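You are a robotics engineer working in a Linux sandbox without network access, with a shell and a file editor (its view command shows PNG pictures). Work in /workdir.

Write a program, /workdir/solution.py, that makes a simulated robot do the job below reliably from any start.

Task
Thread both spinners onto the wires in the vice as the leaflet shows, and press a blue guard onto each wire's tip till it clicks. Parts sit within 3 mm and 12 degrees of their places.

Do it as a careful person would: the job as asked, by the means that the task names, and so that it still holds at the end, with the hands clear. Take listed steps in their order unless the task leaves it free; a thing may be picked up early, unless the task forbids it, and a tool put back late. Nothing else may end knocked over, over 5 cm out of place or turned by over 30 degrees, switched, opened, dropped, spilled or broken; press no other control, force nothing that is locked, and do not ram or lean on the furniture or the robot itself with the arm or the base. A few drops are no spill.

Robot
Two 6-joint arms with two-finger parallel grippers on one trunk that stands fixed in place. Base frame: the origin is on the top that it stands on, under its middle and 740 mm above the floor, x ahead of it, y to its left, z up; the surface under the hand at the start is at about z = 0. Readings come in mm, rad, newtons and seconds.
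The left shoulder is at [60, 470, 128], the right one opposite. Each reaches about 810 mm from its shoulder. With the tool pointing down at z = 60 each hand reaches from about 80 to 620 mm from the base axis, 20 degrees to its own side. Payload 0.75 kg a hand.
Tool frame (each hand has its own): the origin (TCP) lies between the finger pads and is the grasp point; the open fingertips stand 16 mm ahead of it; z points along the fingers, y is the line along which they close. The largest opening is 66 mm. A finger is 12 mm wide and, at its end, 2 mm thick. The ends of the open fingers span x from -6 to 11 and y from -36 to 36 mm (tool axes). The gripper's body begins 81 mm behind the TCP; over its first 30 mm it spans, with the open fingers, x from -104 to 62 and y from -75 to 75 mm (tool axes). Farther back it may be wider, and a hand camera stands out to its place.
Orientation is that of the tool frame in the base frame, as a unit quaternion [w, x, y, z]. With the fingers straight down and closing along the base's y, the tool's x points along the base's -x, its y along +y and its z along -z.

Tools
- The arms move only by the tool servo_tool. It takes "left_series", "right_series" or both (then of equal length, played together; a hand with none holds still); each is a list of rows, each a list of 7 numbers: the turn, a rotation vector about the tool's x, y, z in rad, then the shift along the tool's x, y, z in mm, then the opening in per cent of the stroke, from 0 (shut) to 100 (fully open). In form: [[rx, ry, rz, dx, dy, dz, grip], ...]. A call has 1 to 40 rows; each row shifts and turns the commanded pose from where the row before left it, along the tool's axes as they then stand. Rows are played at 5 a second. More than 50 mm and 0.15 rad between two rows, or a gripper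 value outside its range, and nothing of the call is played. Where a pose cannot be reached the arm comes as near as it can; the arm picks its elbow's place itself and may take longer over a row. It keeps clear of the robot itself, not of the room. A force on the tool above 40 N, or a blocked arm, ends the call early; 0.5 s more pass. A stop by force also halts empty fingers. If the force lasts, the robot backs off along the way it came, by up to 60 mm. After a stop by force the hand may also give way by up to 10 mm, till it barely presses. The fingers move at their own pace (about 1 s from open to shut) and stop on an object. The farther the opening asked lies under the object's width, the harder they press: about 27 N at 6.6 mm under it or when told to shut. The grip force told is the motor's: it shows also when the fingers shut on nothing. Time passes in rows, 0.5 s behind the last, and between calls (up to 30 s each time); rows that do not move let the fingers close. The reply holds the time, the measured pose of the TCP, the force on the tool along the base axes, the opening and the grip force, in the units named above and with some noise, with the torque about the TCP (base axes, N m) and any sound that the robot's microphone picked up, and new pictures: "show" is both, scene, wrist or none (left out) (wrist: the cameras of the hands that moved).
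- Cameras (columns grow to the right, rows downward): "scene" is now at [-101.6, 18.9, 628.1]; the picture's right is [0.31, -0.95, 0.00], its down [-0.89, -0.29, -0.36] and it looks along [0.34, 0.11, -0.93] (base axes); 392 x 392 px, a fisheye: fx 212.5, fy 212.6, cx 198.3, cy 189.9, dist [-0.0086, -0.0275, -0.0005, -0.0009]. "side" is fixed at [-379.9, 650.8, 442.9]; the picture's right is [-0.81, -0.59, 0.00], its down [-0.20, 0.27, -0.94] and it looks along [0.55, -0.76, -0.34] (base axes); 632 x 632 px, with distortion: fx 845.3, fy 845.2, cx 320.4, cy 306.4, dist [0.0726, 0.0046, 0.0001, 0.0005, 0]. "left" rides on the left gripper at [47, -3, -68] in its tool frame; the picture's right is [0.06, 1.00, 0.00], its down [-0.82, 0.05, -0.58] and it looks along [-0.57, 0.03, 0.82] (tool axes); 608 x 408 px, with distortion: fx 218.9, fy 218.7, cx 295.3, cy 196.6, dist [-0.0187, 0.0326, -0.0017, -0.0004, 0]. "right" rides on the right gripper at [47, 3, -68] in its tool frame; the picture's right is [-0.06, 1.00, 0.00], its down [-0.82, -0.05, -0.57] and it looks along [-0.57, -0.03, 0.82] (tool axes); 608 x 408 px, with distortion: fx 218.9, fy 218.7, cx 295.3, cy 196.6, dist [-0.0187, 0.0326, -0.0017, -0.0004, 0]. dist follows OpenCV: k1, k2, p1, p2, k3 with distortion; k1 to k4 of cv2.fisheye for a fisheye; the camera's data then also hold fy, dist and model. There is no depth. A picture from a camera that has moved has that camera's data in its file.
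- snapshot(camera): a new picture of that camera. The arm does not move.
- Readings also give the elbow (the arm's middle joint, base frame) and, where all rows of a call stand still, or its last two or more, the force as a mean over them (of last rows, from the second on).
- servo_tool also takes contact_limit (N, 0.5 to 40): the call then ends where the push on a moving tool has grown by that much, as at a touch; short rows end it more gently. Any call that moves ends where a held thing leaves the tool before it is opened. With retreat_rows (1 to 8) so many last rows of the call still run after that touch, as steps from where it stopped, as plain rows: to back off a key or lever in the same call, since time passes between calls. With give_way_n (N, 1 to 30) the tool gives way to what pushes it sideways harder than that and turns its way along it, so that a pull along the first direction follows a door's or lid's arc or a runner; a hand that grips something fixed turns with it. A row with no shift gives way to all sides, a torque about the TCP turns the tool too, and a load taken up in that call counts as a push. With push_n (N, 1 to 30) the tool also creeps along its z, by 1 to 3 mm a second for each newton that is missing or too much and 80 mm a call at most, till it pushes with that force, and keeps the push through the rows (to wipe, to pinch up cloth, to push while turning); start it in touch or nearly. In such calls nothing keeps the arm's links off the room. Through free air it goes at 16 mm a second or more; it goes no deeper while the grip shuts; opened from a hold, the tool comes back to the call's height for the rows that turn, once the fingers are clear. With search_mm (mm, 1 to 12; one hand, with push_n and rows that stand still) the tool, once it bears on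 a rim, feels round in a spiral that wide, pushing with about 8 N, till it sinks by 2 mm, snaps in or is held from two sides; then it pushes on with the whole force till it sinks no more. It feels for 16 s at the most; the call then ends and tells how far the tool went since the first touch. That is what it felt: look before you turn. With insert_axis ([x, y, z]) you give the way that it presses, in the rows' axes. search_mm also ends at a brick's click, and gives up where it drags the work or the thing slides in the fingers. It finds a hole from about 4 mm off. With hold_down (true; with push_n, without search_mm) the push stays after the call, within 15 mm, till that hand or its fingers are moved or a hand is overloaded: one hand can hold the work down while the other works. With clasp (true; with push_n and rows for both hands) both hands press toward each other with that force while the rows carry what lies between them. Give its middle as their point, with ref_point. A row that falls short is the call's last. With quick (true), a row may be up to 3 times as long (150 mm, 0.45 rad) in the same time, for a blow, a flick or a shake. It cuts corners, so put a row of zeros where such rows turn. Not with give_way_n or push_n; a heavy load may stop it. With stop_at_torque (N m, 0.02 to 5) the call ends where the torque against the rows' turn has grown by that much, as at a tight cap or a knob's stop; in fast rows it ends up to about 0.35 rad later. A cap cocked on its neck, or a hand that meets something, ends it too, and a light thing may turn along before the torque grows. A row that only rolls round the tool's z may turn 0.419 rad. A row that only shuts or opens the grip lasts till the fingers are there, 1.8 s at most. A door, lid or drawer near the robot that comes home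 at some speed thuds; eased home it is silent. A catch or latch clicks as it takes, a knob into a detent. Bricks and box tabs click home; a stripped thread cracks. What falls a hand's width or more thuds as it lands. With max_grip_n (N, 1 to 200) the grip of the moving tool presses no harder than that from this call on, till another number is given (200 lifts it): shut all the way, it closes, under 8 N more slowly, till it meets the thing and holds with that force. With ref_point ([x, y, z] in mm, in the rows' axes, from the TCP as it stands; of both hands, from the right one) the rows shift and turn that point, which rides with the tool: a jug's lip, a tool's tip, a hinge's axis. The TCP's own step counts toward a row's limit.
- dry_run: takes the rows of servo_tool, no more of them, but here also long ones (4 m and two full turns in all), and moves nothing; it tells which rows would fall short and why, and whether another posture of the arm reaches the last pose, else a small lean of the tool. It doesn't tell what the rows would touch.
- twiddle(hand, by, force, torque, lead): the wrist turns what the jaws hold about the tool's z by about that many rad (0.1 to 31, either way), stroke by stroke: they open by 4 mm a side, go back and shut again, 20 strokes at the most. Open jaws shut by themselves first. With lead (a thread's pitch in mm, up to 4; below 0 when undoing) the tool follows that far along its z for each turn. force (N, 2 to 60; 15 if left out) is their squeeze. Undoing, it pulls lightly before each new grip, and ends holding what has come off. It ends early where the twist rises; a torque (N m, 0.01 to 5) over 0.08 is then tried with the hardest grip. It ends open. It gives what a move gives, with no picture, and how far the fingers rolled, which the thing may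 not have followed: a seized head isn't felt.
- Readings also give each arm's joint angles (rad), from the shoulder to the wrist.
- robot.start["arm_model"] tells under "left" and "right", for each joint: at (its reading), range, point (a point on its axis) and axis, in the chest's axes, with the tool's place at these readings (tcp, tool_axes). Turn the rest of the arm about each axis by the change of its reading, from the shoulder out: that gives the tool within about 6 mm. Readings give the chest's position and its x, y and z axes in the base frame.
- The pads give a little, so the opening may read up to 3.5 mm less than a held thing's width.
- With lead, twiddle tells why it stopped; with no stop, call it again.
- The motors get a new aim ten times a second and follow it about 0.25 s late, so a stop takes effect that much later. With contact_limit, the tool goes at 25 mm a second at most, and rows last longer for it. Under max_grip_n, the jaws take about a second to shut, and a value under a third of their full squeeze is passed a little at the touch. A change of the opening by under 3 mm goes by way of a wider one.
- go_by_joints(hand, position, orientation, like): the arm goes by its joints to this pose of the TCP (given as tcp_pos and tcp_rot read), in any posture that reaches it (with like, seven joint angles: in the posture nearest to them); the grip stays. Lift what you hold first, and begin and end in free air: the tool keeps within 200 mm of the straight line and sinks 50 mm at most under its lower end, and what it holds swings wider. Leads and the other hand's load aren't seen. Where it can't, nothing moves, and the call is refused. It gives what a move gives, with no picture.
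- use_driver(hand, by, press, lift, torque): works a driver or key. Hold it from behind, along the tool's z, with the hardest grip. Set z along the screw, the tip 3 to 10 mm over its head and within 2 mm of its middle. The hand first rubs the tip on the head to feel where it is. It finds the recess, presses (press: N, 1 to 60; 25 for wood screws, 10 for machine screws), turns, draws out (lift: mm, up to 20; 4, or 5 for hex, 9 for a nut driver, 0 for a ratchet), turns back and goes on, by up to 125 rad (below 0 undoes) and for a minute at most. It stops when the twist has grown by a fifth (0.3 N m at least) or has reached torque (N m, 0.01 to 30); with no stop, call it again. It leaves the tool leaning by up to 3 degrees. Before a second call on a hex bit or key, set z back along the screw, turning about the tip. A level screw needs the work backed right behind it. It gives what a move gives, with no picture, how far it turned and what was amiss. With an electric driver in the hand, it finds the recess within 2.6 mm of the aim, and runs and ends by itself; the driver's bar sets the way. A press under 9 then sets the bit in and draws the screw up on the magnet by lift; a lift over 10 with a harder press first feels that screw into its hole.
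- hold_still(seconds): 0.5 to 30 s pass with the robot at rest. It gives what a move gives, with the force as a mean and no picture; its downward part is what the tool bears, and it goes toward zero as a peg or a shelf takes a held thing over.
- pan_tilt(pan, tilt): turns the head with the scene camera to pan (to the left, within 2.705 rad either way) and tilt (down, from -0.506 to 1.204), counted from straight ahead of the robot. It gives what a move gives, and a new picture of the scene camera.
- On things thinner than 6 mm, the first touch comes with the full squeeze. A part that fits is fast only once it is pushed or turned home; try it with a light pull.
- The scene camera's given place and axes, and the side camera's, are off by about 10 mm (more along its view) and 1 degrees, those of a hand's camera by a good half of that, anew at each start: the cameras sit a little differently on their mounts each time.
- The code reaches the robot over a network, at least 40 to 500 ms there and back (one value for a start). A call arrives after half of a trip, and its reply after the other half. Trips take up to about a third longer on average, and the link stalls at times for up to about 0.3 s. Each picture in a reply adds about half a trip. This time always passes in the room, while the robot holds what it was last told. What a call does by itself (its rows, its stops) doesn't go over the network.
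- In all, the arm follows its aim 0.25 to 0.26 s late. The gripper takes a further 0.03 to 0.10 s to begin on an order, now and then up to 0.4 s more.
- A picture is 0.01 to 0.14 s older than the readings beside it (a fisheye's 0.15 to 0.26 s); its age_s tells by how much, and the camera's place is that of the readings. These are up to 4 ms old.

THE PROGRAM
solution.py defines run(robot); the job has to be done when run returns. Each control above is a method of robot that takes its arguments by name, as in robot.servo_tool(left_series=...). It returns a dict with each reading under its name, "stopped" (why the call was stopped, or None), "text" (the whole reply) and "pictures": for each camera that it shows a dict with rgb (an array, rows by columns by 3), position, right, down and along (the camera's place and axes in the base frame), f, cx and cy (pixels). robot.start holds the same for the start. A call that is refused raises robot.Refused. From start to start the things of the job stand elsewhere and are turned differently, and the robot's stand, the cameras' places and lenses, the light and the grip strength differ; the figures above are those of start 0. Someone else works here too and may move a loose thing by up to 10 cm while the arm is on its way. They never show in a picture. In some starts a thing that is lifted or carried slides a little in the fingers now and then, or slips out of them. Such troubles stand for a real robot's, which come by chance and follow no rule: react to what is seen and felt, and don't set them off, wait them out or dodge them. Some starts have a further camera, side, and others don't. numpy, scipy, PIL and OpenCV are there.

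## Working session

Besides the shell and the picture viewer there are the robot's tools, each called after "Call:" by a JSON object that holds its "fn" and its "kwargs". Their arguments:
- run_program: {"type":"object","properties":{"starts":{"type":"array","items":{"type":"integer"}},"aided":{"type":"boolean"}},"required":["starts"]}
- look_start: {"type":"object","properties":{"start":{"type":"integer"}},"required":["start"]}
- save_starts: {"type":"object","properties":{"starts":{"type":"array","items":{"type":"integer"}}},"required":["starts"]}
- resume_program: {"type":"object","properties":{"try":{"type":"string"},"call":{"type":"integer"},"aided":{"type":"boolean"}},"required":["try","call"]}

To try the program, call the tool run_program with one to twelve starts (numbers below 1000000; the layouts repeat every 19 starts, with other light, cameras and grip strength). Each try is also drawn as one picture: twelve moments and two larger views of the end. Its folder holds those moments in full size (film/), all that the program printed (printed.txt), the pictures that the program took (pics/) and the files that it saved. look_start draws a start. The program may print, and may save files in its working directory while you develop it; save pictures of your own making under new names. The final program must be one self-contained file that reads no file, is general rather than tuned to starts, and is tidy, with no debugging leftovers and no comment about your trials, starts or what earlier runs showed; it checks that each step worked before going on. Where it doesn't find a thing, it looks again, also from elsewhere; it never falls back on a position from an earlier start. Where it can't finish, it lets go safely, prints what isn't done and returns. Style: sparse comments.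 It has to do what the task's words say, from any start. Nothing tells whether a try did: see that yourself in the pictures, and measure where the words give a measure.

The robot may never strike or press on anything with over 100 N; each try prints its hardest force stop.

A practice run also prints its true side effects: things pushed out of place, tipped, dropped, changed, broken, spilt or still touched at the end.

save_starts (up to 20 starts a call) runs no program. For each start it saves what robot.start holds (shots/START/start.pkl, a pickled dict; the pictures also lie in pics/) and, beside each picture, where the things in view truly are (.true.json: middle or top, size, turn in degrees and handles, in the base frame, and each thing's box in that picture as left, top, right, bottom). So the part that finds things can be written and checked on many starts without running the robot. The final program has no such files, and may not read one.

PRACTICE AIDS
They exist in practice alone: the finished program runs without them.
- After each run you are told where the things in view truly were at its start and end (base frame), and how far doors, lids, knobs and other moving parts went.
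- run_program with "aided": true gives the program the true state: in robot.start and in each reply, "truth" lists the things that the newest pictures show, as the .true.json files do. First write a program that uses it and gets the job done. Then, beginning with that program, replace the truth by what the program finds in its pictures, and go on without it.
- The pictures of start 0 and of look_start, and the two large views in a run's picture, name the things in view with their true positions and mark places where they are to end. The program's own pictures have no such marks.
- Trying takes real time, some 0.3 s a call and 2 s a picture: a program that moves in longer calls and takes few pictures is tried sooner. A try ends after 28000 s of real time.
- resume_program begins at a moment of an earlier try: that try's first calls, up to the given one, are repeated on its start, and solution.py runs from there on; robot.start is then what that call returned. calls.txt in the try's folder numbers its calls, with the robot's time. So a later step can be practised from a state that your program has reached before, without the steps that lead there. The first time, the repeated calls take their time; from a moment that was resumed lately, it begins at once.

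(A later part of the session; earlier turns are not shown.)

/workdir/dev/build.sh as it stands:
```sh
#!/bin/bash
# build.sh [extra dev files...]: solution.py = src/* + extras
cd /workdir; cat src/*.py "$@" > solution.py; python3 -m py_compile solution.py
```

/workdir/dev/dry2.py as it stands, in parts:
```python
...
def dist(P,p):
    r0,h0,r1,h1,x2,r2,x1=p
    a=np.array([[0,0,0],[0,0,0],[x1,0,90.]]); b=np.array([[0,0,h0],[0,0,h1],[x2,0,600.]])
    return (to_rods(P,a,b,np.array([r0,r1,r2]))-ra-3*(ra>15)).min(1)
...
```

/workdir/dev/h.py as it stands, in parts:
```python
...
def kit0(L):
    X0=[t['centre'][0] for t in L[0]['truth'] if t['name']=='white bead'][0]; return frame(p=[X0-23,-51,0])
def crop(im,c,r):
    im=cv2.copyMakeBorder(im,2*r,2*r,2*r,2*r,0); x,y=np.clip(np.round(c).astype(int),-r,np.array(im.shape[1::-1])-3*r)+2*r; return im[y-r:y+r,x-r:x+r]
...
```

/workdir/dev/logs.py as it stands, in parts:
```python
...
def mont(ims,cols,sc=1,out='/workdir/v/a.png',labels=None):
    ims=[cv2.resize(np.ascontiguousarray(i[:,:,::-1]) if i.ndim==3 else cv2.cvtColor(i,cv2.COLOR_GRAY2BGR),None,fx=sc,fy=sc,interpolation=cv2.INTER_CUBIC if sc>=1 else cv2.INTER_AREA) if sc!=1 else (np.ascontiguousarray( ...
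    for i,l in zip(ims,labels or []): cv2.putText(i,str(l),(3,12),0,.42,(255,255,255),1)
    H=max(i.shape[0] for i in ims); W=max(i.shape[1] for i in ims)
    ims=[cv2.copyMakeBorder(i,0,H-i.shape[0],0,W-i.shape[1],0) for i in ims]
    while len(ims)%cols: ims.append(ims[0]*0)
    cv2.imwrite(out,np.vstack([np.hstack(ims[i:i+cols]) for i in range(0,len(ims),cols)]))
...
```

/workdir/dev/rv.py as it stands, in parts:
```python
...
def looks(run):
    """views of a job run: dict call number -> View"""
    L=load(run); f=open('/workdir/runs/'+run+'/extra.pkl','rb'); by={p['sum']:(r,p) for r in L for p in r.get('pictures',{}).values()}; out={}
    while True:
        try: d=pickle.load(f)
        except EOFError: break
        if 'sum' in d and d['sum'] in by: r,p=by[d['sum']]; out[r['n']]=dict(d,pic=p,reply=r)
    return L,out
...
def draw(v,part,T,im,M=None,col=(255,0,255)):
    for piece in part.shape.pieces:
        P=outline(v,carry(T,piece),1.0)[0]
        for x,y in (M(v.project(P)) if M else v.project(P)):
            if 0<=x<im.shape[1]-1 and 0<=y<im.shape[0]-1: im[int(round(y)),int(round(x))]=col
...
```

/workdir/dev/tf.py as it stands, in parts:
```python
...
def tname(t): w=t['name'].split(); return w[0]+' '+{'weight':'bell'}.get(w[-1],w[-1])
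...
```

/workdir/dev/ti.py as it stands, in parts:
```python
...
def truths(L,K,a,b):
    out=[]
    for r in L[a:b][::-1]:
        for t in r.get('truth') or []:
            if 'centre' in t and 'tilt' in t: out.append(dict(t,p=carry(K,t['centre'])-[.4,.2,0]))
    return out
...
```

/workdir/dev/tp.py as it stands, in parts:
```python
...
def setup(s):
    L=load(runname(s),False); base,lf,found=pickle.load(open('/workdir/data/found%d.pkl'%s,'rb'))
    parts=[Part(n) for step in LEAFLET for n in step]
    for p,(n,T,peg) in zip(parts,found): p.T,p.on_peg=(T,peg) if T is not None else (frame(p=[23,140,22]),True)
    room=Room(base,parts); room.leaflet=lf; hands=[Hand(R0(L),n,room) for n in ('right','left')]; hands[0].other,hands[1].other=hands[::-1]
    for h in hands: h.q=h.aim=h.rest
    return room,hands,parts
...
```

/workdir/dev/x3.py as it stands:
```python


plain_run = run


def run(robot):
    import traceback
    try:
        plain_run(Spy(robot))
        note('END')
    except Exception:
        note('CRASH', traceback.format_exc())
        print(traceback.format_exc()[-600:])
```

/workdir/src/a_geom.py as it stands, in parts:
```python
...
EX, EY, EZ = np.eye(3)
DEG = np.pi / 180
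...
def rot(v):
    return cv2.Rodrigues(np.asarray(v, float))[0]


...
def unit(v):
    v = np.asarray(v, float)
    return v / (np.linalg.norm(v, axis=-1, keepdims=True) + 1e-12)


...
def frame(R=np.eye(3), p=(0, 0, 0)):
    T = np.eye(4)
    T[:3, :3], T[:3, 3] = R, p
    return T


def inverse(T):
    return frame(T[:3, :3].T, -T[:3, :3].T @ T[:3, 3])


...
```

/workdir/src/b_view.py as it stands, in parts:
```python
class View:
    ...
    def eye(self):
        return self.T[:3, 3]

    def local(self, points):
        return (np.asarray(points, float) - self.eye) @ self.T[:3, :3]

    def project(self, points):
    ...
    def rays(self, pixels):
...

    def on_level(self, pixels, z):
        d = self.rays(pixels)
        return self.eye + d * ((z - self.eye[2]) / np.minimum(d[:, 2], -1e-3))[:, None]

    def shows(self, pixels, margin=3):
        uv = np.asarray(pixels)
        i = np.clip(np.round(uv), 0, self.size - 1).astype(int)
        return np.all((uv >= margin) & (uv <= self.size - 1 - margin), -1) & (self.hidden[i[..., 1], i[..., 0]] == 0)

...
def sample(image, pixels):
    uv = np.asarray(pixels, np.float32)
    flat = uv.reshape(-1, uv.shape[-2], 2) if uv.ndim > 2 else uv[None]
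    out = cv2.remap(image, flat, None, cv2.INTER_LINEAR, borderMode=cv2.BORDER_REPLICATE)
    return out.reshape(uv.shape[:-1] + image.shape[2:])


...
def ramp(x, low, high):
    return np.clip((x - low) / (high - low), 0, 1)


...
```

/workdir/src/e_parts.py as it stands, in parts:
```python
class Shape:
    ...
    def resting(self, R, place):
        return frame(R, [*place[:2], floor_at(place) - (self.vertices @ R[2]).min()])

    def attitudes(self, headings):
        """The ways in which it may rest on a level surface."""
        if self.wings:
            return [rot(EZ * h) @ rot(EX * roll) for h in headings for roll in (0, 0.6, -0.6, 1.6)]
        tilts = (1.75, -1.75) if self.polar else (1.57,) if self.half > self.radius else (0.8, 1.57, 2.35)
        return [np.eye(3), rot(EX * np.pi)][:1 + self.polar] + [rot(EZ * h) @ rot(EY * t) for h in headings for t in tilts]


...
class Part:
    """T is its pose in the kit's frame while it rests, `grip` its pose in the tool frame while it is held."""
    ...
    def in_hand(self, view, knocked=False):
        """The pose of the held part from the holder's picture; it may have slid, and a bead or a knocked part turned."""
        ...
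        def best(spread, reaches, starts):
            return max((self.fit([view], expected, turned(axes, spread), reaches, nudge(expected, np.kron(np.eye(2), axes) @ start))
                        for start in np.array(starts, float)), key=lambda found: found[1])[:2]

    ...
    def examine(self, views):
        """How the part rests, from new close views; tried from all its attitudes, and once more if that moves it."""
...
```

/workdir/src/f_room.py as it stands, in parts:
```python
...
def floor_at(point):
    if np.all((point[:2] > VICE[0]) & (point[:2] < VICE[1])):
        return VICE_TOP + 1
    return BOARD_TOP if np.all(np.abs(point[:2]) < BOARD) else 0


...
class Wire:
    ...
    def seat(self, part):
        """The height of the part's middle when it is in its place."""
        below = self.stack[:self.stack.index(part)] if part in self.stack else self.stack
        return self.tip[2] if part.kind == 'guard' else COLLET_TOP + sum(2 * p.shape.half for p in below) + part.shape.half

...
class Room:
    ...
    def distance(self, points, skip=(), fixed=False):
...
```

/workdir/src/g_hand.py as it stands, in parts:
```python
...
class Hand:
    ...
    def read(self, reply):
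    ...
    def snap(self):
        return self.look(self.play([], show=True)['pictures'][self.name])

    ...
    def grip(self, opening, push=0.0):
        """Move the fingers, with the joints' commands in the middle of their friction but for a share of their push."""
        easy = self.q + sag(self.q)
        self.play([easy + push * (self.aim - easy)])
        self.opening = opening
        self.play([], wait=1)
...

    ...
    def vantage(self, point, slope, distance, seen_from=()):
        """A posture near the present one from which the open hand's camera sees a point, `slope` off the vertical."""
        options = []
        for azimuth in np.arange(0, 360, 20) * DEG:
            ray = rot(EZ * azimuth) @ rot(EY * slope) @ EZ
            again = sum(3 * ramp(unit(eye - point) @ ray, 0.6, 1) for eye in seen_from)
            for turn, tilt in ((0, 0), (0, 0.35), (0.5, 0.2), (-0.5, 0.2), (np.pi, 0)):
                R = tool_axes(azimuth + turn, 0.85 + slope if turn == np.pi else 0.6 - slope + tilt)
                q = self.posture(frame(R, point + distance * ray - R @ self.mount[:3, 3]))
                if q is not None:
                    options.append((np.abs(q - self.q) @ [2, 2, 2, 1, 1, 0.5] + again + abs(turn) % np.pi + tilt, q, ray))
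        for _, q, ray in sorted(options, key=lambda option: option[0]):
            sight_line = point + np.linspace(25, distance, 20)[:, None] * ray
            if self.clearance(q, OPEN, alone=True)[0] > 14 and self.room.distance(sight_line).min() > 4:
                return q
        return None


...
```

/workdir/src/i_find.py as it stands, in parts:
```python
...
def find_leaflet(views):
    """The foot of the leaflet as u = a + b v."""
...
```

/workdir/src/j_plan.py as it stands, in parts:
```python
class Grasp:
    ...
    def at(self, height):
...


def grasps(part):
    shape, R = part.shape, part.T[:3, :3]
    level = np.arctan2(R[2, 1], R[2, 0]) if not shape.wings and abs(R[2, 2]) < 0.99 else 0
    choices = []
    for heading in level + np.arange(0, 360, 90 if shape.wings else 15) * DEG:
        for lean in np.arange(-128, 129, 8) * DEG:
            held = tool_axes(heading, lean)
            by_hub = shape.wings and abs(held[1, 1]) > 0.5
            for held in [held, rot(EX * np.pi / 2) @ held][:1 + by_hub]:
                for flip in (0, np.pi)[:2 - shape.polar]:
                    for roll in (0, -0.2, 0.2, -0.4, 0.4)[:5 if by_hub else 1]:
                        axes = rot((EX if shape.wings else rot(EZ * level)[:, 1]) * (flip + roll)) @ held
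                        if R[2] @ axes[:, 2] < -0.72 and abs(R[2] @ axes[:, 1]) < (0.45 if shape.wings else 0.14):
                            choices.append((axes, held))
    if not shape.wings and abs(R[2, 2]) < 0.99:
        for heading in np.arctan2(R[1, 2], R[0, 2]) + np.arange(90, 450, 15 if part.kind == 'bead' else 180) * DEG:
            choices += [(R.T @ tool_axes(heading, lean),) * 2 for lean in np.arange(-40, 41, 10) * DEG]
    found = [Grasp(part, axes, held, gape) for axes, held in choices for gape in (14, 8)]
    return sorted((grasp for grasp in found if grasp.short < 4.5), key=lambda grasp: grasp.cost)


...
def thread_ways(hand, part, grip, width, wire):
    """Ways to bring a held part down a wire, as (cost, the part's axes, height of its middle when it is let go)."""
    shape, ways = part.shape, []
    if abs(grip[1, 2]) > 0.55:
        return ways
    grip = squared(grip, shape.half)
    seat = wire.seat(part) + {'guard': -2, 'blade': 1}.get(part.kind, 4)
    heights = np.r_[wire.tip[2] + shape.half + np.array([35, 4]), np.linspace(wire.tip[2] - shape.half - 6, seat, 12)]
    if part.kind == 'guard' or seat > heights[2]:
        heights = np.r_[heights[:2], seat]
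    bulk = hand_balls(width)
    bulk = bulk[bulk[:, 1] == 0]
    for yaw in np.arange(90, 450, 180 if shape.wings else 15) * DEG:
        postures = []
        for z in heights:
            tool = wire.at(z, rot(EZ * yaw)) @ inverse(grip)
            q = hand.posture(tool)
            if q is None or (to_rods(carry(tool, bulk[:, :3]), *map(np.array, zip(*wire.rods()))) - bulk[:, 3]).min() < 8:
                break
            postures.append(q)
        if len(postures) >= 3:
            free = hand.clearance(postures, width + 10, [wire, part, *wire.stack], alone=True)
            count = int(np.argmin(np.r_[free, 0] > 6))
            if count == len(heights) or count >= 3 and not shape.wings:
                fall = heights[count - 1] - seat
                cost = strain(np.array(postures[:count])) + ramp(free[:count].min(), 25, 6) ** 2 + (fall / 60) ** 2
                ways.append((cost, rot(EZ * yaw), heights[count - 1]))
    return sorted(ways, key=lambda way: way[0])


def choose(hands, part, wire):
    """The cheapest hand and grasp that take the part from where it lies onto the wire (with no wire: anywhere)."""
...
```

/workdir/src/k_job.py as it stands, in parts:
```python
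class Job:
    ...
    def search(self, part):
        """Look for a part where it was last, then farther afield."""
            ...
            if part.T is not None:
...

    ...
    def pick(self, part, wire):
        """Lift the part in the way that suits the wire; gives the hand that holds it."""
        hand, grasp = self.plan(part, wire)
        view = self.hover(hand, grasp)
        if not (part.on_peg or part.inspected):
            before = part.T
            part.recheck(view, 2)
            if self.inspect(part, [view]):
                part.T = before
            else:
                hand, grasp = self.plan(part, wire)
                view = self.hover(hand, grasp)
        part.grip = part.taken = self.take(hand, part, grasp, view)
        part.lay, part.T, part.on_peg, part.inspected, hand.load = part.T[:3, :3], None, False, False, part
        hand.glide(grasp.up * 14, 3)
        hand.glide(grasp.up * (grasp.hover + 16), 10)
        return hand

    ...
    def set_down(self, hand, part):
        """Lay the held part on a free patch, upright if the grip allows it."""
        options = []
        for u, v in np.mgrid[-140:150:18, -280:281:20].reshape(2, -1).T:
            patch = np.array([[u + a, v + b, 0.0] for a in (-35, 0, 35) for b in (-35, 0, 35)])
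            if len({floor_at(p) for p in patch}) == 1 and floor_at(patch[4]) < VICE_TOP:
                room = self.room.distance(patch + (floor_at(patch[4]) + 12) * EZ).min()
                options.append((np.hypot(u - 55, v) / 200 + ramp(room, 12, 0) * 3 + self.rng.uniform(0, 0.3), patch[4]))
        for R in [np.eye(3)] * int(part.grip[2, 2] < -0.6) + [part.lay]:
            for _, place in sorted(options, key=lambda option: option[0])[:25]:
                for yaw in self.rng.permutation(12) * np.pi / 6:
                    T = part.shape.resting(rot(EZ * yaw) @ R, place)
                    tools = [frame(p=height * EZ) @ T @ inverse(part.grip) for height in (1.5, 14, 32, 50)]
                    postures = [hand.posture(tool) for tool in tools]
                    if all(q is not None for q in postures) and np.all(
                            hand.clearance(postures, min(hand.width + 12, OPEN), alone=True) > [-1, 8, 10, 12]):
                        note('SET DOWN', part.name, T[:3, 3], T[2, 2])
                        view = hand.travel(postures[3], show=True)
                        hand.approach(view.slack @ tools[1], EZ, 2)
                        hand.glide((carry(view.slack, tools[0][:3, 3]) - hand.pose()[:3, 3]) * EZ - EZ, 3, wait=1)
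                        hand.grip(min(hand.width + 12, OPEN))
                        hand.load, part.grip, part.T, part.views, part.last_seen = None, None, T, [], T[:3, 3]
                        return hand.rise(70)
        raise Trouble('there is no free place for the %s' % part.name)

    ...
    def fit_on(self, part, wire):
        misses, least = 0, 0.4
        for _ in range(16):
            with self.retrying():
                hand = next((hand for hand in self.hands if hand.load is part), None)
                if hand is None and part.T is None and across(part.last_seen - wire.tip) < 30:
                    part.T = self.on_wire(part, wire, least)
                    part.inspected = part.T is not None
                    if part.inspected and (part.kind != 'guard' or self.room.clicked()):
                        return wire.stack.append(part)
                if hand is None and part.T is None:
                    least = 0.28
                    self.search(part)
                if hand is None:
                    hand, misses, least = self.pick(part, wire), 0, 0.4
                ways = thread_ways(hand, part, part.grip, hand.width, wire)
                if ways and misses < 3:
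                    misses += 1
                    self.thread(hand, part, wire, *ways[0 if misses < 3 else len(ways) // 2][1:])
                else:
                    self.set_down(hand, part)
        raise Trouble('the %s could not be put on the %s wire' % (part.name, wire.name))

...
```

```bash
cd /workdir && grep -n "silver blade" runs/018_start51/notes.txt | head -30; grep -n "TROUBLE" runs/018_start*/notes.txt | head -40
```

```text
3:36 t78 found [[red sleeve [-100. -202. 19.]] [green sleeve [ -56. -176. 18.]] [black bead [ 23. 200. 22.]] [white bead [ 23. 140. 22.]] [brass body [92. 77. 22.]] [silver body [ 92. -233. 19.]] [yellow bead [-29. 140. 22.]] [orange bead [ 75. 200. 22.]] [brass bell [ 44. -351. 9.]] [yellow bead [ 75. 140. 22.]] [red bead [-29. 200. 22.]] [brass blade [ 155. -180. 7.]] [silver blade [ -1. -232. 12.]] [black bead [ 23. 260. 22.]] [red bead [ 75. 260. 22.]] [blue guard [135. 118. 9.]] [blue guard [ 48. 334. 7.]]]
314:344 t848 PICK silver blade right lean 16.00 cost 0.86 23.30 2.39 True
315:345 t855 recheck silver blade 0.31 [ 0.13 -0.99 0.01 0. -0.01 0.02] 57
316:347 t860  rest silver blade [[0.43 125] [0.42 47] [0.40 6] [0.40 20]]
317:347 t860 inspect silver blade 0.43 [-0.01 0.53 0.37 1.99 1.28 0.34]
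318:347 t860 PICK silver blade right lean 71.43 cost 3.90 20.00 4.20 False
319:348 t866 recheck silver blade 0.47 [-0.85 2.42 0.05 0.01 0. -0.02] 102
321:350 t870 recheck silver blade 0.40 [-0.16 -1.15 0.01 0.01 0. -0.01] 35
324:355 t876 TROUBLE there is no free place for the silver blade
325:357 t879 TROUBLE there is no free place for the silver blade
326:358 t881 TROUBLE there is no free place for the silver blade
327:359 t883 TROUBLE there is no free place for the silver blade
328:360 t885 TROUBLE there is no free place for the silver blade
329:361 t887 TROUBLE there is no free place for the silver blade
330:362 t889 TROUBLE there is no free place for the silver blade
331:363 t891 TROUBLE there is no free place for the silver blade
332:364 t893 TROUBLE there is no free place for the silver blade
333:365 t895 TROUBLE there is no free place for the silver blade
334:366 t897 TROUBLE there is no free place for the silver blade
335:367 t899 TROUBLE there is no free place for the silver blade
336:368 t901 TROUBLE there is no free place for the silver blade
337:369 t903 TROUBLE there is no free place for the silver blade
338:370 t905 TROUBLE there is no free place for the silver blade
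339:371 t906 TROUBLE there is no free place for the silver blade
340:372 t908 TROUBLE there is no free place for the silver blade
341:373 t910 TROUBLE there is no free place for the silver blade
342:374 t912 TROUBLE there is no free place for the silver blade
runs/018_start41/notes.txt:319:348 t905 TROUBLE the black bead missed the wire
runs/018_start41/notes.txt:334:360 t929 TROUBLE the black bead missed the wire
runs/018_start42/notes.txt:277:309 t780 TROUBLE stopped in row 21 (right hand): the held thing left the tool; the commanded pose is now the measured one
runs/018_start44/notes.txt:108:134 t351 TROUBLE the brass body is no longer where it was
runs/018_start44/notes.txt:401:434 t1066 TROUBLE the blue guard did not click
runs/018_start46/notes.txt:153:183 t531 TROUBLE the yellow bead missed the wire
runs/018_start46/notes.txt:162:190 t545 TROUBLE the yellow bead missed the wire
runs/018_start47/notes.txt:117:150 t475 TROUBLE the silver body is no longer where it was
runs/018_start47/notes.txt:397:439 t1267 TROUBLE the blue guard did not click
runs/018_start51/notes.txt:148:176 t444 TROUBLE the silver body missed the wire
runs/018_start51/notes.txt:324:355 t876 TROUBLE there is no free place for the silver blade
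runs/018_start51/notes.txt:325:357 t879 TROUBLE there is no free place for the silver blade
runs/018_start51/notes.txt:326:358 t881 TROUBLE there is no free place for the silver blade
runs/018_start51/notes.txt:327:359 t883 TROUBLE there is no free place for the silver blade
runs/018_start51/notes.txt:328:360 t885 TROUBLE there is no free place for the silver blade
runs/018_start51/notes.txt:329:361 t887 TROUBLE there is no free place for the silver blade
runs/018_start51/notes.txt:330:362 t889 TROUBLE there is no free place for the silver blade
runs/018_start51/notes.txt:331:363 t891 TROUBLE there is no free place for the silver blade
runs/018_start51/notes.txt:332:364 t893 TROUBLE there is no free place for the silver blade
runs/018_start51/notes.txt:333:365 t895 TROUBLE there is no free place for the silver blade
runs/018_start51/notes.txt:334:366 t897 TROUBLE there is no free place for the silver blade
runs/018_start51/notes.txt:335:367 t899 TROUBLE there is no free place for the silver blade
runs/018_start51/notes.txt:336:368 t901 TROUBLE there is no free place for the silver blade
runs/018_start51/notes.txt:337:369 t903 TROUBLE there is no free place for the silver blade
runs/018_start51/notes.txt:338:370 t905 TROUBLE there is no free place for the silver blade
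runs/018_start51/notes.txt:339:371 t906 TROUBLE there is no free place for the silver blade
runs/018_start51/notes.txt:340:372 t908 TROUBLE there is no free place for the silver blade
runs/018_start51/notes.txt:341:373 t910 TROUBLE there is no free place for the silver blade
runs/018_start51/notes.txt:342:374 t912 TROUBLE there is no free place for the silver blade
runs/018_start52/notes.txt:255:288 t724 TROUBLE the brass blade is no longer where it was
```

```bash
cd /workdir && export OMP_NUM_THREADS=1 OPENBLAS_NUM_THREADS=1 && cat > dev/t51.py <<'E'
from dev.ti import *
run='018_start51'; L,D=looks(run); K=inverse(kit0(L))
ms=[m for m in sorted(D) if 344<m<=347]; vs=[mk(D[m]) for m in ms]
tr=truths(L,K,344,348); t=[t for t in tr if tname(t)=='silver blade'][0]; print(t)
p=Part('silver blade'); 
for h in (0,.5,1,1.5,2,2.5):
    p.T=p.shape.resting(rot(EZ*h),np.array([-1,-232.,12])); p.views=[]
    T,s=p.examine(vs); print(h,s,err(p,T,tr))
ims=[]
for v in vs:
    im=v.rgb.astype(np.uint8).copy(); c=v.project(T[:3,3]); 
    big=cv2.resize(crop(im,c,55),None,fx=4,fy=4,interpolation=cv2.INTER_CUBIC); M=lambda uv:(uv-np.round(c)+55+.5)*4-.5
    b2=big.copy(); draw(v,p,T,b2,M); ims+=[big,b2]
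mont(ims[0::2]+ims[1::2],3)
E
python3 -m dev.t51
```

```text
{'name': 'silver twin blade', 'centre': [318.0, -281.0, 15.0], 'size': [49.0, 11.0, 12.0], 'yaw': -157.0, 'tilt': 0, 'foot_top_z': [9.0, 21.0], 'p': array([  -2.4, -230.2,   15. ])}
0 0.6007011276157843 (np.float64(1.1600606817633952), np.float64(2.141463443436432), np.float64(0.5806959196546586))
0.5 0.6003334678812547 (np.float64(1.1447587778251034), np.float64(2.0917123273095055), np.float64(0.5775533611595165))
1 0.6000362261230933 (np.float64(1.154223317821527), np.float64(2.0972170691451417), np.float64(0.566758453062107))
1.5 0.59825437640479 (np.float64(1.1309301114411452), np.float64(1.4041327339565788), np.float64(0.4220781318686022))
2 0.5986151831928502 (np.float64(1.1269803131991254), np.float64(1.418484136572487), np.float64(0.4315678682957582))
2.5 0.5986151831928502 (np.float64(1.1269803131991254), np.float64(1.418484136572487), np.float64(0.4315678682957582))
```

View /workdir/v/a.png

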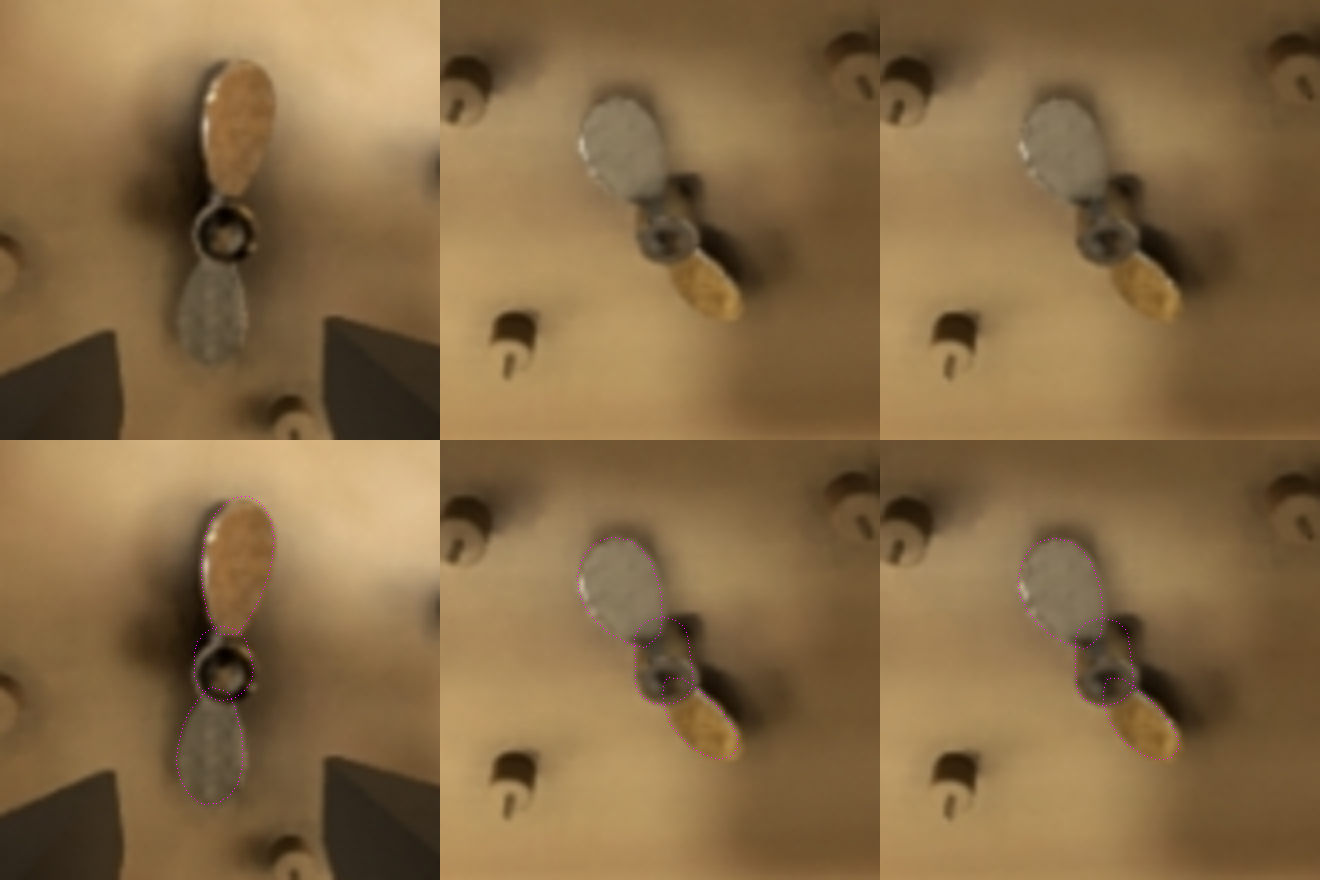

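```bash
cd /workdir && export OMP_NUM_THREADS=1 OPENBLAS_NUM_THREADS=1 && cp -r src data/keep/src_ctx5 && python3 - <<'E'
from dev.ed import sub
# vantage: never the same spot twice
sub('src/g_hand.py',"""            again = sum(3 * ramp(unit(eye - point) @ ray, 0.6, 1) for eye in seen_from)
""","""            alike = np.array([unit(eye - point) @ ray for eye in seen_from])
            again = np.sum(3 * ramp(alike, 0.6, 1) + 30 * ramp(alike, 0.9, 1))
""")
# threading needs the kit in the camera's sight
sub('src/j_plan.py',"""    if abs(grip[1, 2]) > 0.55:
        return ways
""","""    # With the camera too far below the fingers, it would not see the kit.
    if abs(grip[1, 2]) > 0.55 or np.arctan2(grip[0, 2], -grip[2, 2]) < -0.75:
        return ways
""")
sub('src/j_plan.py',"np.arange(-128, 129, 8) * DEG","np.arange(-144, 145, 8) * DEG")
sub('src/k_job.py',"""        part.lay, part.T, part.on_peg, part.inspected, hand.load = part.T[:3, :3], None, False, False, part
""","""        part.lay = (grasp.tool @ part.grip)[:3, :3]
        part.T, part.on_peg, part.inspected, hand.load = None, False, False, part
""")
sub('src/k_job.py',"""        for R in [np.eye(3)] * int(part.grip[2, 2] < -0.6) + [part.lay]:
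""","""        lays = [(np.eye(3), 1.5)] * int(part.grip[2, 2] < -0.6)
        if part.shape.polar and part.lay[2, 2] < -0.8:
            lays += [(part.lay @ rot(part.grip[1, :3] * turn), 3) for turn in (1.5, -1.5)]
        for R, gap_below in lays + [(part.lay, height) for height in (1.5, 4, 8, 14)]:
""")
sub('src/k_job.py',"""tools = [frame(p=height * EZ) @ T @ inverse(part.grip) for height in (1.5, 14, 32, 50)]""",
"""tools = [frame(p=(gap_below + height) * EZ) @ T @ inverse(part.grip) for height in (0, 12, 30, 48)]""")
sub('src/k_job.py',"""                ways = thread_ways(hand, part, part.grip, hand.width, wire)
""","""                if misses:
                    part.in_hand(hand.snap(), knocked=True)
                ways = thread_ways(hand, part, part.grip, hand.width, wire)
""")
sub('src/b_view.py',"""    def on_level(self, pixels, z):
        d = self.rays(pixels)
        return self.eye + d * ((z - self.eye[2]) / np.minimum(d[:, 2], -1e-3))[:, None]

""","")
E
grep -n "rays(" src/*.py; cat dev/tp.py; cat dev/names.py
```

```text
src/b_view.py:36:    def rays(self, pixels):
src/i_find.py:23:    score = sample(rise, np.dstack(np.broadcast_arrays(np.arange(u.shape[1]), lines @ [np.ones(u.shape[1]), v[0]] - 140))).mean(1)
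from dev.sv import *
import dev.h
dev.h.note=lambda *a:None
class R0:
    def __init__(s,L): s.start=L[0]
def setup(s):
    L=load(runname(s),False); base,lf,found=pickle.load(open('/workdir/data/found%d.pkl'%s,'rb'))
    parts=[Part(n) for step in LEAFLET for n in step]
    for p,(n,T,peg) in zip(parts,found): p.T,p.on_peg=(T,peg) if T is not None else (frame(p=[23,140,22]),True)
    room=Room(base,parts); room.leaflet=lf; hands=[Hand(R0(L),n,room) for n in ('right','left')]; hands[0].other,hands[1].other=hands[::-1]
    for h in hands: h.q=h.aim=h.rest
    return room,hands,parts
def one(s):
    room,hands,parts=setup(s); t0=time.time(); out='%d: '%s
    for i,p in enumerate(parts):
        wire=room.wires[i%2]; h,g=choose(hands,p,wire); c=pick_cost(h,p,g) if h else 0
        if h is None: out+='NONE(%s %s any:%s) '%(p.name,p.T[:3,3].round(),choose(hands,p,None)[0] is not None)
        else:
            w=thread_ways(h,p,g.grip,g.width,wire)[0]
            out+='%s%d/%.0f%s '%(h.name[0],round(np.degrees(np.arctan2(g.choice[1][2,0],-g.choice[1][2,2]))),w[2]-wire.seat(p),'' if c<1.5 else '(%s %.1f)'%(p.kind,c))
        p.T=wire.at(wire.seat(p)); wire.stack.append(p)
    return out+'%.0fs'%(time.time()-t0)
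if __name__=='__main__':
    from multiprocessing import Pool
    for o in Pool(2).imap(one,[int(a) for a in sys.argv[1:]] or SS): print(o)
"""poor man's undefined/unused name check"""
import ast,builtins,sys
src=open(sys.argv[1]).read(); t=ast.parse(src)
defs=set(dir(builtins)); used=set(); attrs=set(); adefs=set()
for n in ast.walk(t):
    if isinstance(n,(ast.FunctionDef,ast.ClassDef)): defs.add(n.name); adefs.add(n.name)
    elif isinstance(n,ast.arg): defs.add(n.arg)
    elif isinstance(n,ast.Name): (defs if isinstance(n.ctx,ast.Store) else used).add(n.id)
    elif isinstance(n,ast.alias): defs.add((n.asname or n.name).split('.')[0])
    elif isinstance(n,ast.ExceptHandler) and n.name: defs.add(n.name)
    elif isinstance(n,ast.Attribute): (adefs if isinstance(n.ctx,ast.Store) else attrs).add(n.attr)
print('undefined',used-defs); print('unused',(defs|adefs)-used-attrs-set(dir(builtins)))
import numpy,cv2
print('attrs?',sorted(a for a in attrs-adefs if not any(hasattr(m,a) for m in (numpy,cv2,numpy.ndarray,numpy.linalg,list,dict,str))))
```

```bash
cd /workdir && export OMP_NUM_THREADS=1 OPENBLAS_NUM_THREADS=1 && python3 - <<'E'
from dev.ed import sub
sub('src/g_hand.py',"""            again = np.sum(3 * ramp(alike, 0.6, 1) + 30 * ramp(alike, 0.9, 1))
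""","""            if np.any(alike > 0.93):
                continue
            again = 3 * ramp(alike, 0.6, 1).sum()
""")
s=open('src/b_view.py').read(); a=s.index('    def rays(self'); b=s.index('    def shows(self'); open('src/b_view.py','w').write(s[:a]+s[b:])
E
cat > dev/tsd.py <<'E'
"""planner test: parts in odd attitudes -> relocation chain"""
from dev.tp import *
class Stop(Exception): pass
def chain(a):
    s,name,k=a; room,hands,parts=setup(s); rng=np.random.default_rng(k); p=next(p for p in parts if p.name==name); i=parts.index(p); wire=room.wires[i%2]
    for j,o in enumerate(parts[:i]): w=room.wires[j%2]; o.T=w.at(w.seat(o),rot(EZ*np.pi/2)); o.on_peg=False; w.stack.append(o)
    atts=p.shape.attitudes([rng.uniform(0,6.28)]); R=atts[k%len(atts)]; p.on_peg=False
    while True:
        place=np.array([rng.uniform(-180,150),rng.uniform(-380,380),0]); p.T=None
        if room.distance(place+[0,0,floor_at(place)+14])>13 and len({floor_at(place+d*20) for d in (EX,-EX,EY,-EY)})==1: break
    p.T=p.shape.resting(R,place); job=Job(None); job.room,job.hands=room,hands; out='%d %s @%s tilt%d:'%(s,name,place[:2].round(),np.degrees(np.arccos(p.T[2,2]))); t0=time.time()
    for _ in range(4):
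        h,g=choose(hands,p,wire)
        if h: return out+' thread %s lean %d  %.0fs'%(h.name,np.degrees(np.arctan2(g.choice[1][2,0],-g.choice[1][2,2])),time.time()-t0)
        h,g=choose(hands,p,None)
        if not h: return out+' NO GRASP'
        p.grip=g.grip; p.lay=(g.tool@p.grip)[:3,:3]; p.T=None; h.load=p; h.width=g.width-1; h.opening=0
        class V: slack=np.eye(4)
        h.travel=lambda *a,**k:V; h.approach=h.glide=h.grip=h.rise=lambda *a,**k:None
        try: job.set_down(h,p)
        except Trouble as e: return out+' '+str(e)
        out+=' moved(%s tilt%d)'%(p.T[:2,3].round(),np.degrees(np.arccos(np.clip(p.T[2,2],-1,1))))
        if p.T[2,2]<.99 and p.shape.polar: p.T=p.shape.resting(rot(EZ*np.arctan2(p.T[1,2],p.T[0,2]))@rot(EY*1.75),p.T[:3,3])
    return out+' LOOP'
if __name__=='__main__':
    from multiprocessing import Pool
    jobs=[(s,n,k+7*s) for s in (3,8,13) for n,c in (('brass bell',4),('blue guard',4),('silver blade',4),('red bead',4),('brass body',2)) for k in range(c)]
    for o in Pool(2).imap(chain,jobs): print(o)
E
timeout 570 python3 -m dev.tsd
```

```text
3 brass bell @[ 20. 159.] tilt180: moved([40. 20.] tilt180) thread right lean 80  3s
3 brass bell @[ 36. -31.] tilt100: thread right lean 96  1s
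3 brass bell @[  32. -282.] tilt100: thread right lean 80  1s
3 brass bell @[  8. 284.] tilt0: thread left lean 15  1s
3 blue guard @[ 20. 159.] tilt180: moved([40. 20.] tilt180) thread right lean 96  2s
3 blue guard @[ 36. -31.] tilt100: thread right lean 104  1s
3 blue guard @[  32. -282.] tilt100: thread right lean 88  0s
3 blue guard @[  8. 284.] tilt0: thread left lean 24  1s
3 silver blade @[ 20. 159.] tilt34: thread left lean 0  0s
3 silver blade @[ 36. -31.] tilt34: thread right lean 32  0s
3 silver blade @[  32. -282.] tilt91: thread right lean 56  1s
3 silver blade @[  8. 284.] tilt0: thread left lean 0  0s
3 red bead @[ 20. 159.] tilt45: thread right lean 32  1s
3 red bead @[ 36. -31.] tilt89: thread right lean 80  1s
3 red bead @[  32. -282.] tilt134: thread right lean 48  1s
3 red bead @[  8. 284.] tilt0: thread left lean 8  1s
3 brass body @[ 20. 159.] tilt89: thread left lean 72  1s
3 brass body @[ 36. -31.] tilt0: thread right lean 15  1s
8 brass bell @[-174.  365.] tilt0: thread left lean 16  1s
8 brass bell @[-25. 259.] tilt180: moved([40. 20.] tilt180) thread right lean 80  2s
8 brass bell @[-134. -148.] tilt100: thread left lean 64  1s
8 brass bell @[ -55. -238.] tilt100: thread right lean 80  1s
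8 blue guard @[-174.  365.] tilt0: thread left lean 24  1s
8 blue guard @[-25. 259.] tilt180: moved([40. 20.] tilt180) thread right lean 80  2s
8 blue guard @[-134. -148.] tilt100: thread right lean 96  0s
8 blue guard @[ -55. -238.] tilt100: thread right lean 96  0s
8 silver blade @[-174.  365.] tilt0: thread left lean 32  0s
8 silver blade @[-25. 259.] tilt34: thread left lean 0  0s
8 silver blade @[-134. -148.] tilt34: thread right lean 0  0s
8 silver blade @[ -55. -238.] tilt91: thread right lean 56  1s
8 red bead @[-174.  365.] tilt0: thread left lean 24  1s
8 red bead @[-25. 259.] tilt45: thread left lean 45  1s
8 red bead @[-134. -148.] tilt89: thread right lean 80  1s
8 red bead @[ -55. -238.] tilt134: thread right lean 40  1s
8 brass body @[-174.  365.] tilt0: thread left lean 15  1s
8 brass body @[-25. 259.] tilt89: thread left lean 72  1s
13 brass bell @[-83. 254.] tilt100: thread left lean 88  1s
13 brass bell @[-155. -114.] tilt0: thread right lean 15  1s
13 brass bell @[-37. 124.] tilt180: moved([40. 20.] tilt179) thread right lean 80  3s
13 brass bell @[ 80. 169.] tilt100: thread left lean 80  0s
13 blue guard @[-83. 254.] tilt100: thread left lean 96  0s
13 blue guard @[-155. -114.] tilt0: thread right lean 15  1s
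13 blue guard @[-37. 124.] tilt180: moved([40. 20.] tilt179) thread right lean 88  2s
13 blue guard @[ 80. 169.] tilt100: thread left lean 80  0s
13 silver blade @[-83. 254.] tilt91: thread left lean 72  0s
13 silver blade @[-155. -114.] tilt0: thread right lean 8  0s
13 silver blade @[-37. 124.] tilt34: thread left lean 48  0s
13 silver blade @[ 80. 169.] tilt34: thread left lean 8  0s
13 red bead @[-83. 254.] tilt134: thread left lean 48  1s
13 red bead @[-155. -114.] tilt0: thread right lean 8  1s
13 red bead @[-37. 124.] tilt45: thread left lean 96  1s
13 red bead @[ 80. 169.] tilt89: thread left lean 79  1s
13 brass body @[-83. 254.] tilt89: thread left lean 72  0s
13 brass body @[-155. -114.] tilt0: thread right lean 15  1s
```

```bash
cd /workdir && export OMP_NUM_THREADS=1 OPENBLAS_NUM_THREADS=1 && python3 - <<'E'
from dev.ed import sub
sub('src/k_job.py',"for turn in (1.5, -1.5)]","for turn in (1.3, -1.3)]")
E
timeout 570 python3 -m dev.tsd | grep -v "^[0-9]* [a-z ]* @[^:]*: thread"; dev/build.sh dev/spy.py dev/x3.py && python3 dev/names.py solution.py
```

```text
3 brass bell @[ 20. 159.] tilt180: moved([40. 20.] tilt105) thread left lean 96  3s
3 blue guard @[ 20. 159.] tilt180: moved([40. 20.] tilt105) thread right lean 96  2s
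8 brass bell @[-25. 259.] tilt180: moved([40. 20.] tilt105) thread left lean 88  2s
8 blue guard @[-25. 259.] tilt180: moved([40. 20.] tilt105) thread right lean 88  1s
13 brass bell @[-37. 124.] tilt180: moved([40. 20.] tilt105) thread right lean 96  2s
13 blue guard @[-37. 124.] tilt180: moved([40. 20.] tilt105) thread right lean 96  1s
undefined set()
unused {'__getattr__', '__init__', 'time', 'os', '_'}
attrs? ['as_matrix', 'as_quat', 'as_rotvec', 'default_rng', 'findall', 'flush', 'format_exc', 'from_matrix', 'from_quat', 'go_by_joints', 'integers', 'pan_tilt', 'permutation', 'servo_tool', 'uniform', 'write']
```

```bash
cd /workdir && ls shots/7 shots/7/pics; python3 - <<'E'
import cv2,numpy as np,glob,json
from dev.logs import mont
ims=[];lab=[]
for s in range(19):
    f='shots/%d/pics/000_scene.png'%s
    fs=glob.glob('shots/%d/pics/*scene.png'%s)
    im=cv2.imread(fs[0])[:,:,::-1]; ims.append(im[40:200,100:392]); lab.append(s)
mont(ims,4,1.2,labels=lab)
E
```

```text
shots/7:
pics
start.pkl

shots/7/pics:
000_left.json
000_left.png
000_left.true.json
000_right.json
000_right.png
000_right.true.json
000_scene.json
000_scene.png
000_scene.true.json
000_side.json
000_side.png
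000_side.true.json
```

View /workdir/v/a.png

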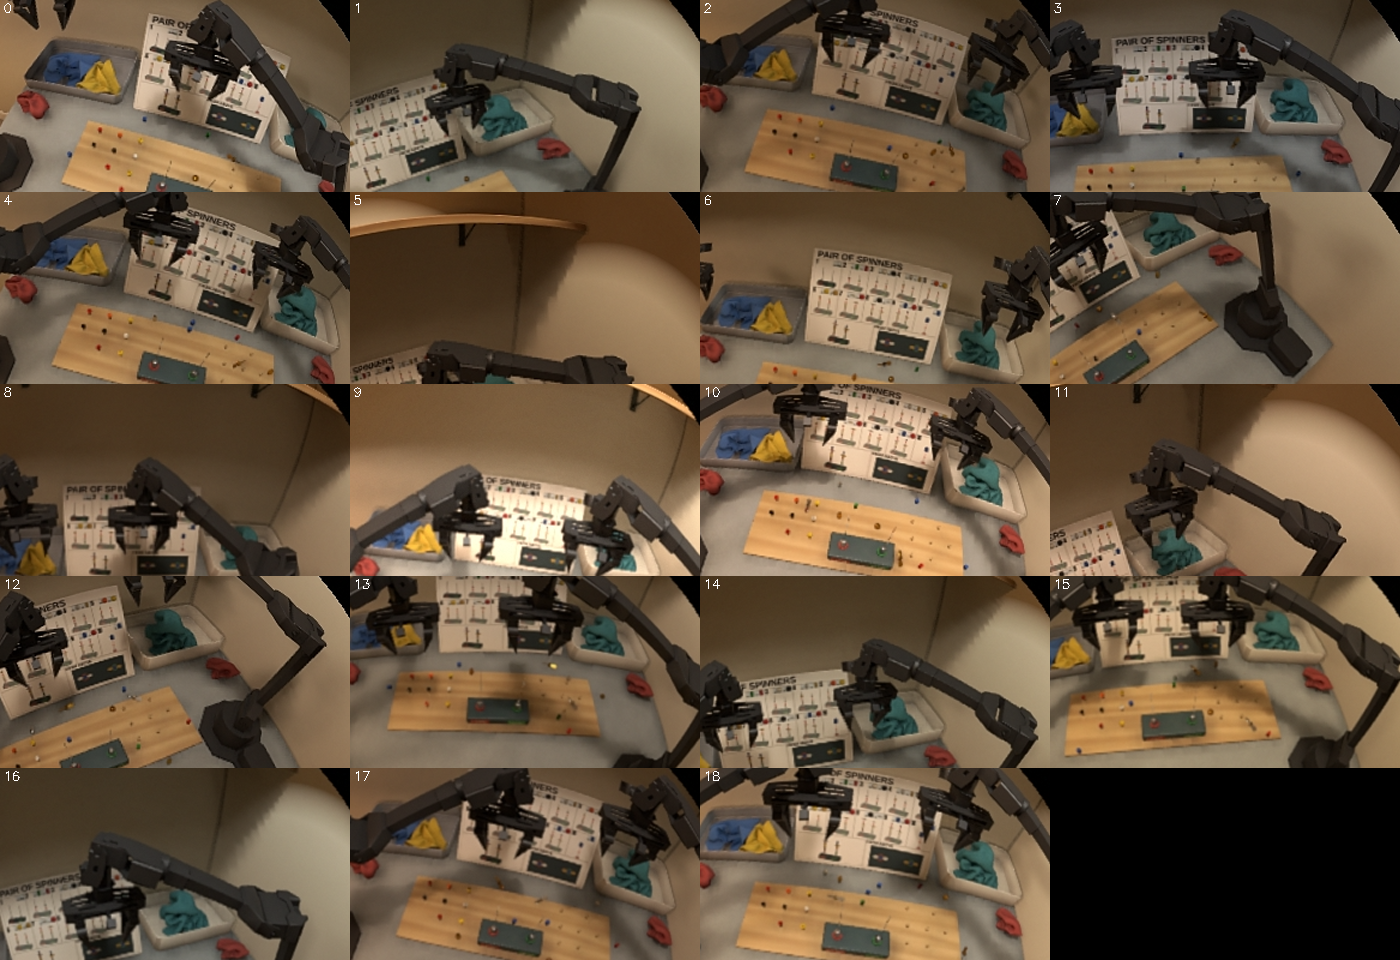

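```bash
cd /workdir && export OMP_NUM_THREADS=1 OPENBLAS_NUM_THREADS=1 && cat > dev/leaf.py <<'E'
from dev.rv import *
import re
def one(run):
    L,D=looks(run); notes=open('runs/%s/notes.txt'%run).read(); end=int(re.search(r'^(\d+) t\d+ found',notes,re.M).group(1))
    lf=find_leaflet([mk(D[n]) for n in sorted(D) if n<=end][6:])
    s,v=np.mgrid[297:0:-.7,200:-230:-.7]; P=np.dstack([lf[0]+lf[1]*v+s*.5,v,s*.866]); best=np.zeros(s.shape); out=np.zeros(s.shape+(3,))
    c=P[::20,::20].reshape(-1,3); n=np.array([-.866,0,.5]); rated=[]
    for k,d in D.items():
        T=d['T']; r=c-T[:3,3]; dist=np.linalg.norm(r,axis=1); q=(r/dist[:,None]@T[:3,2]>.75)*np.maximum(-r@n/dist,0)/dist**2; rated.append((q.sum(),k))
    for _,k in sorted(rated)[-25:]:
        w=mk(D[k]); uv=w.project(P); r=w.eye-P; dist=np.linalg.norm(r,axis=-1); q=w.shows(uv)*(r@n)/dist**3*(w.local(P)[...,2]>0); m=q>best
        out[m]=sample(w.rgb,uv)[m]; best[m]=q[m]
    return np.clip(out*200/np.percentile(out,90),0,255).astype(np.uint8)
if __name__=='__main__':
    rs=sys.argv[1:]; mont([one(r) for r in rs],2,1,labels=rs)
E
python3 -m dev.leaf 018_start38 018_start41 018_start42 018_start44 018_start47 018_start52
```

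```text
(no output)
```

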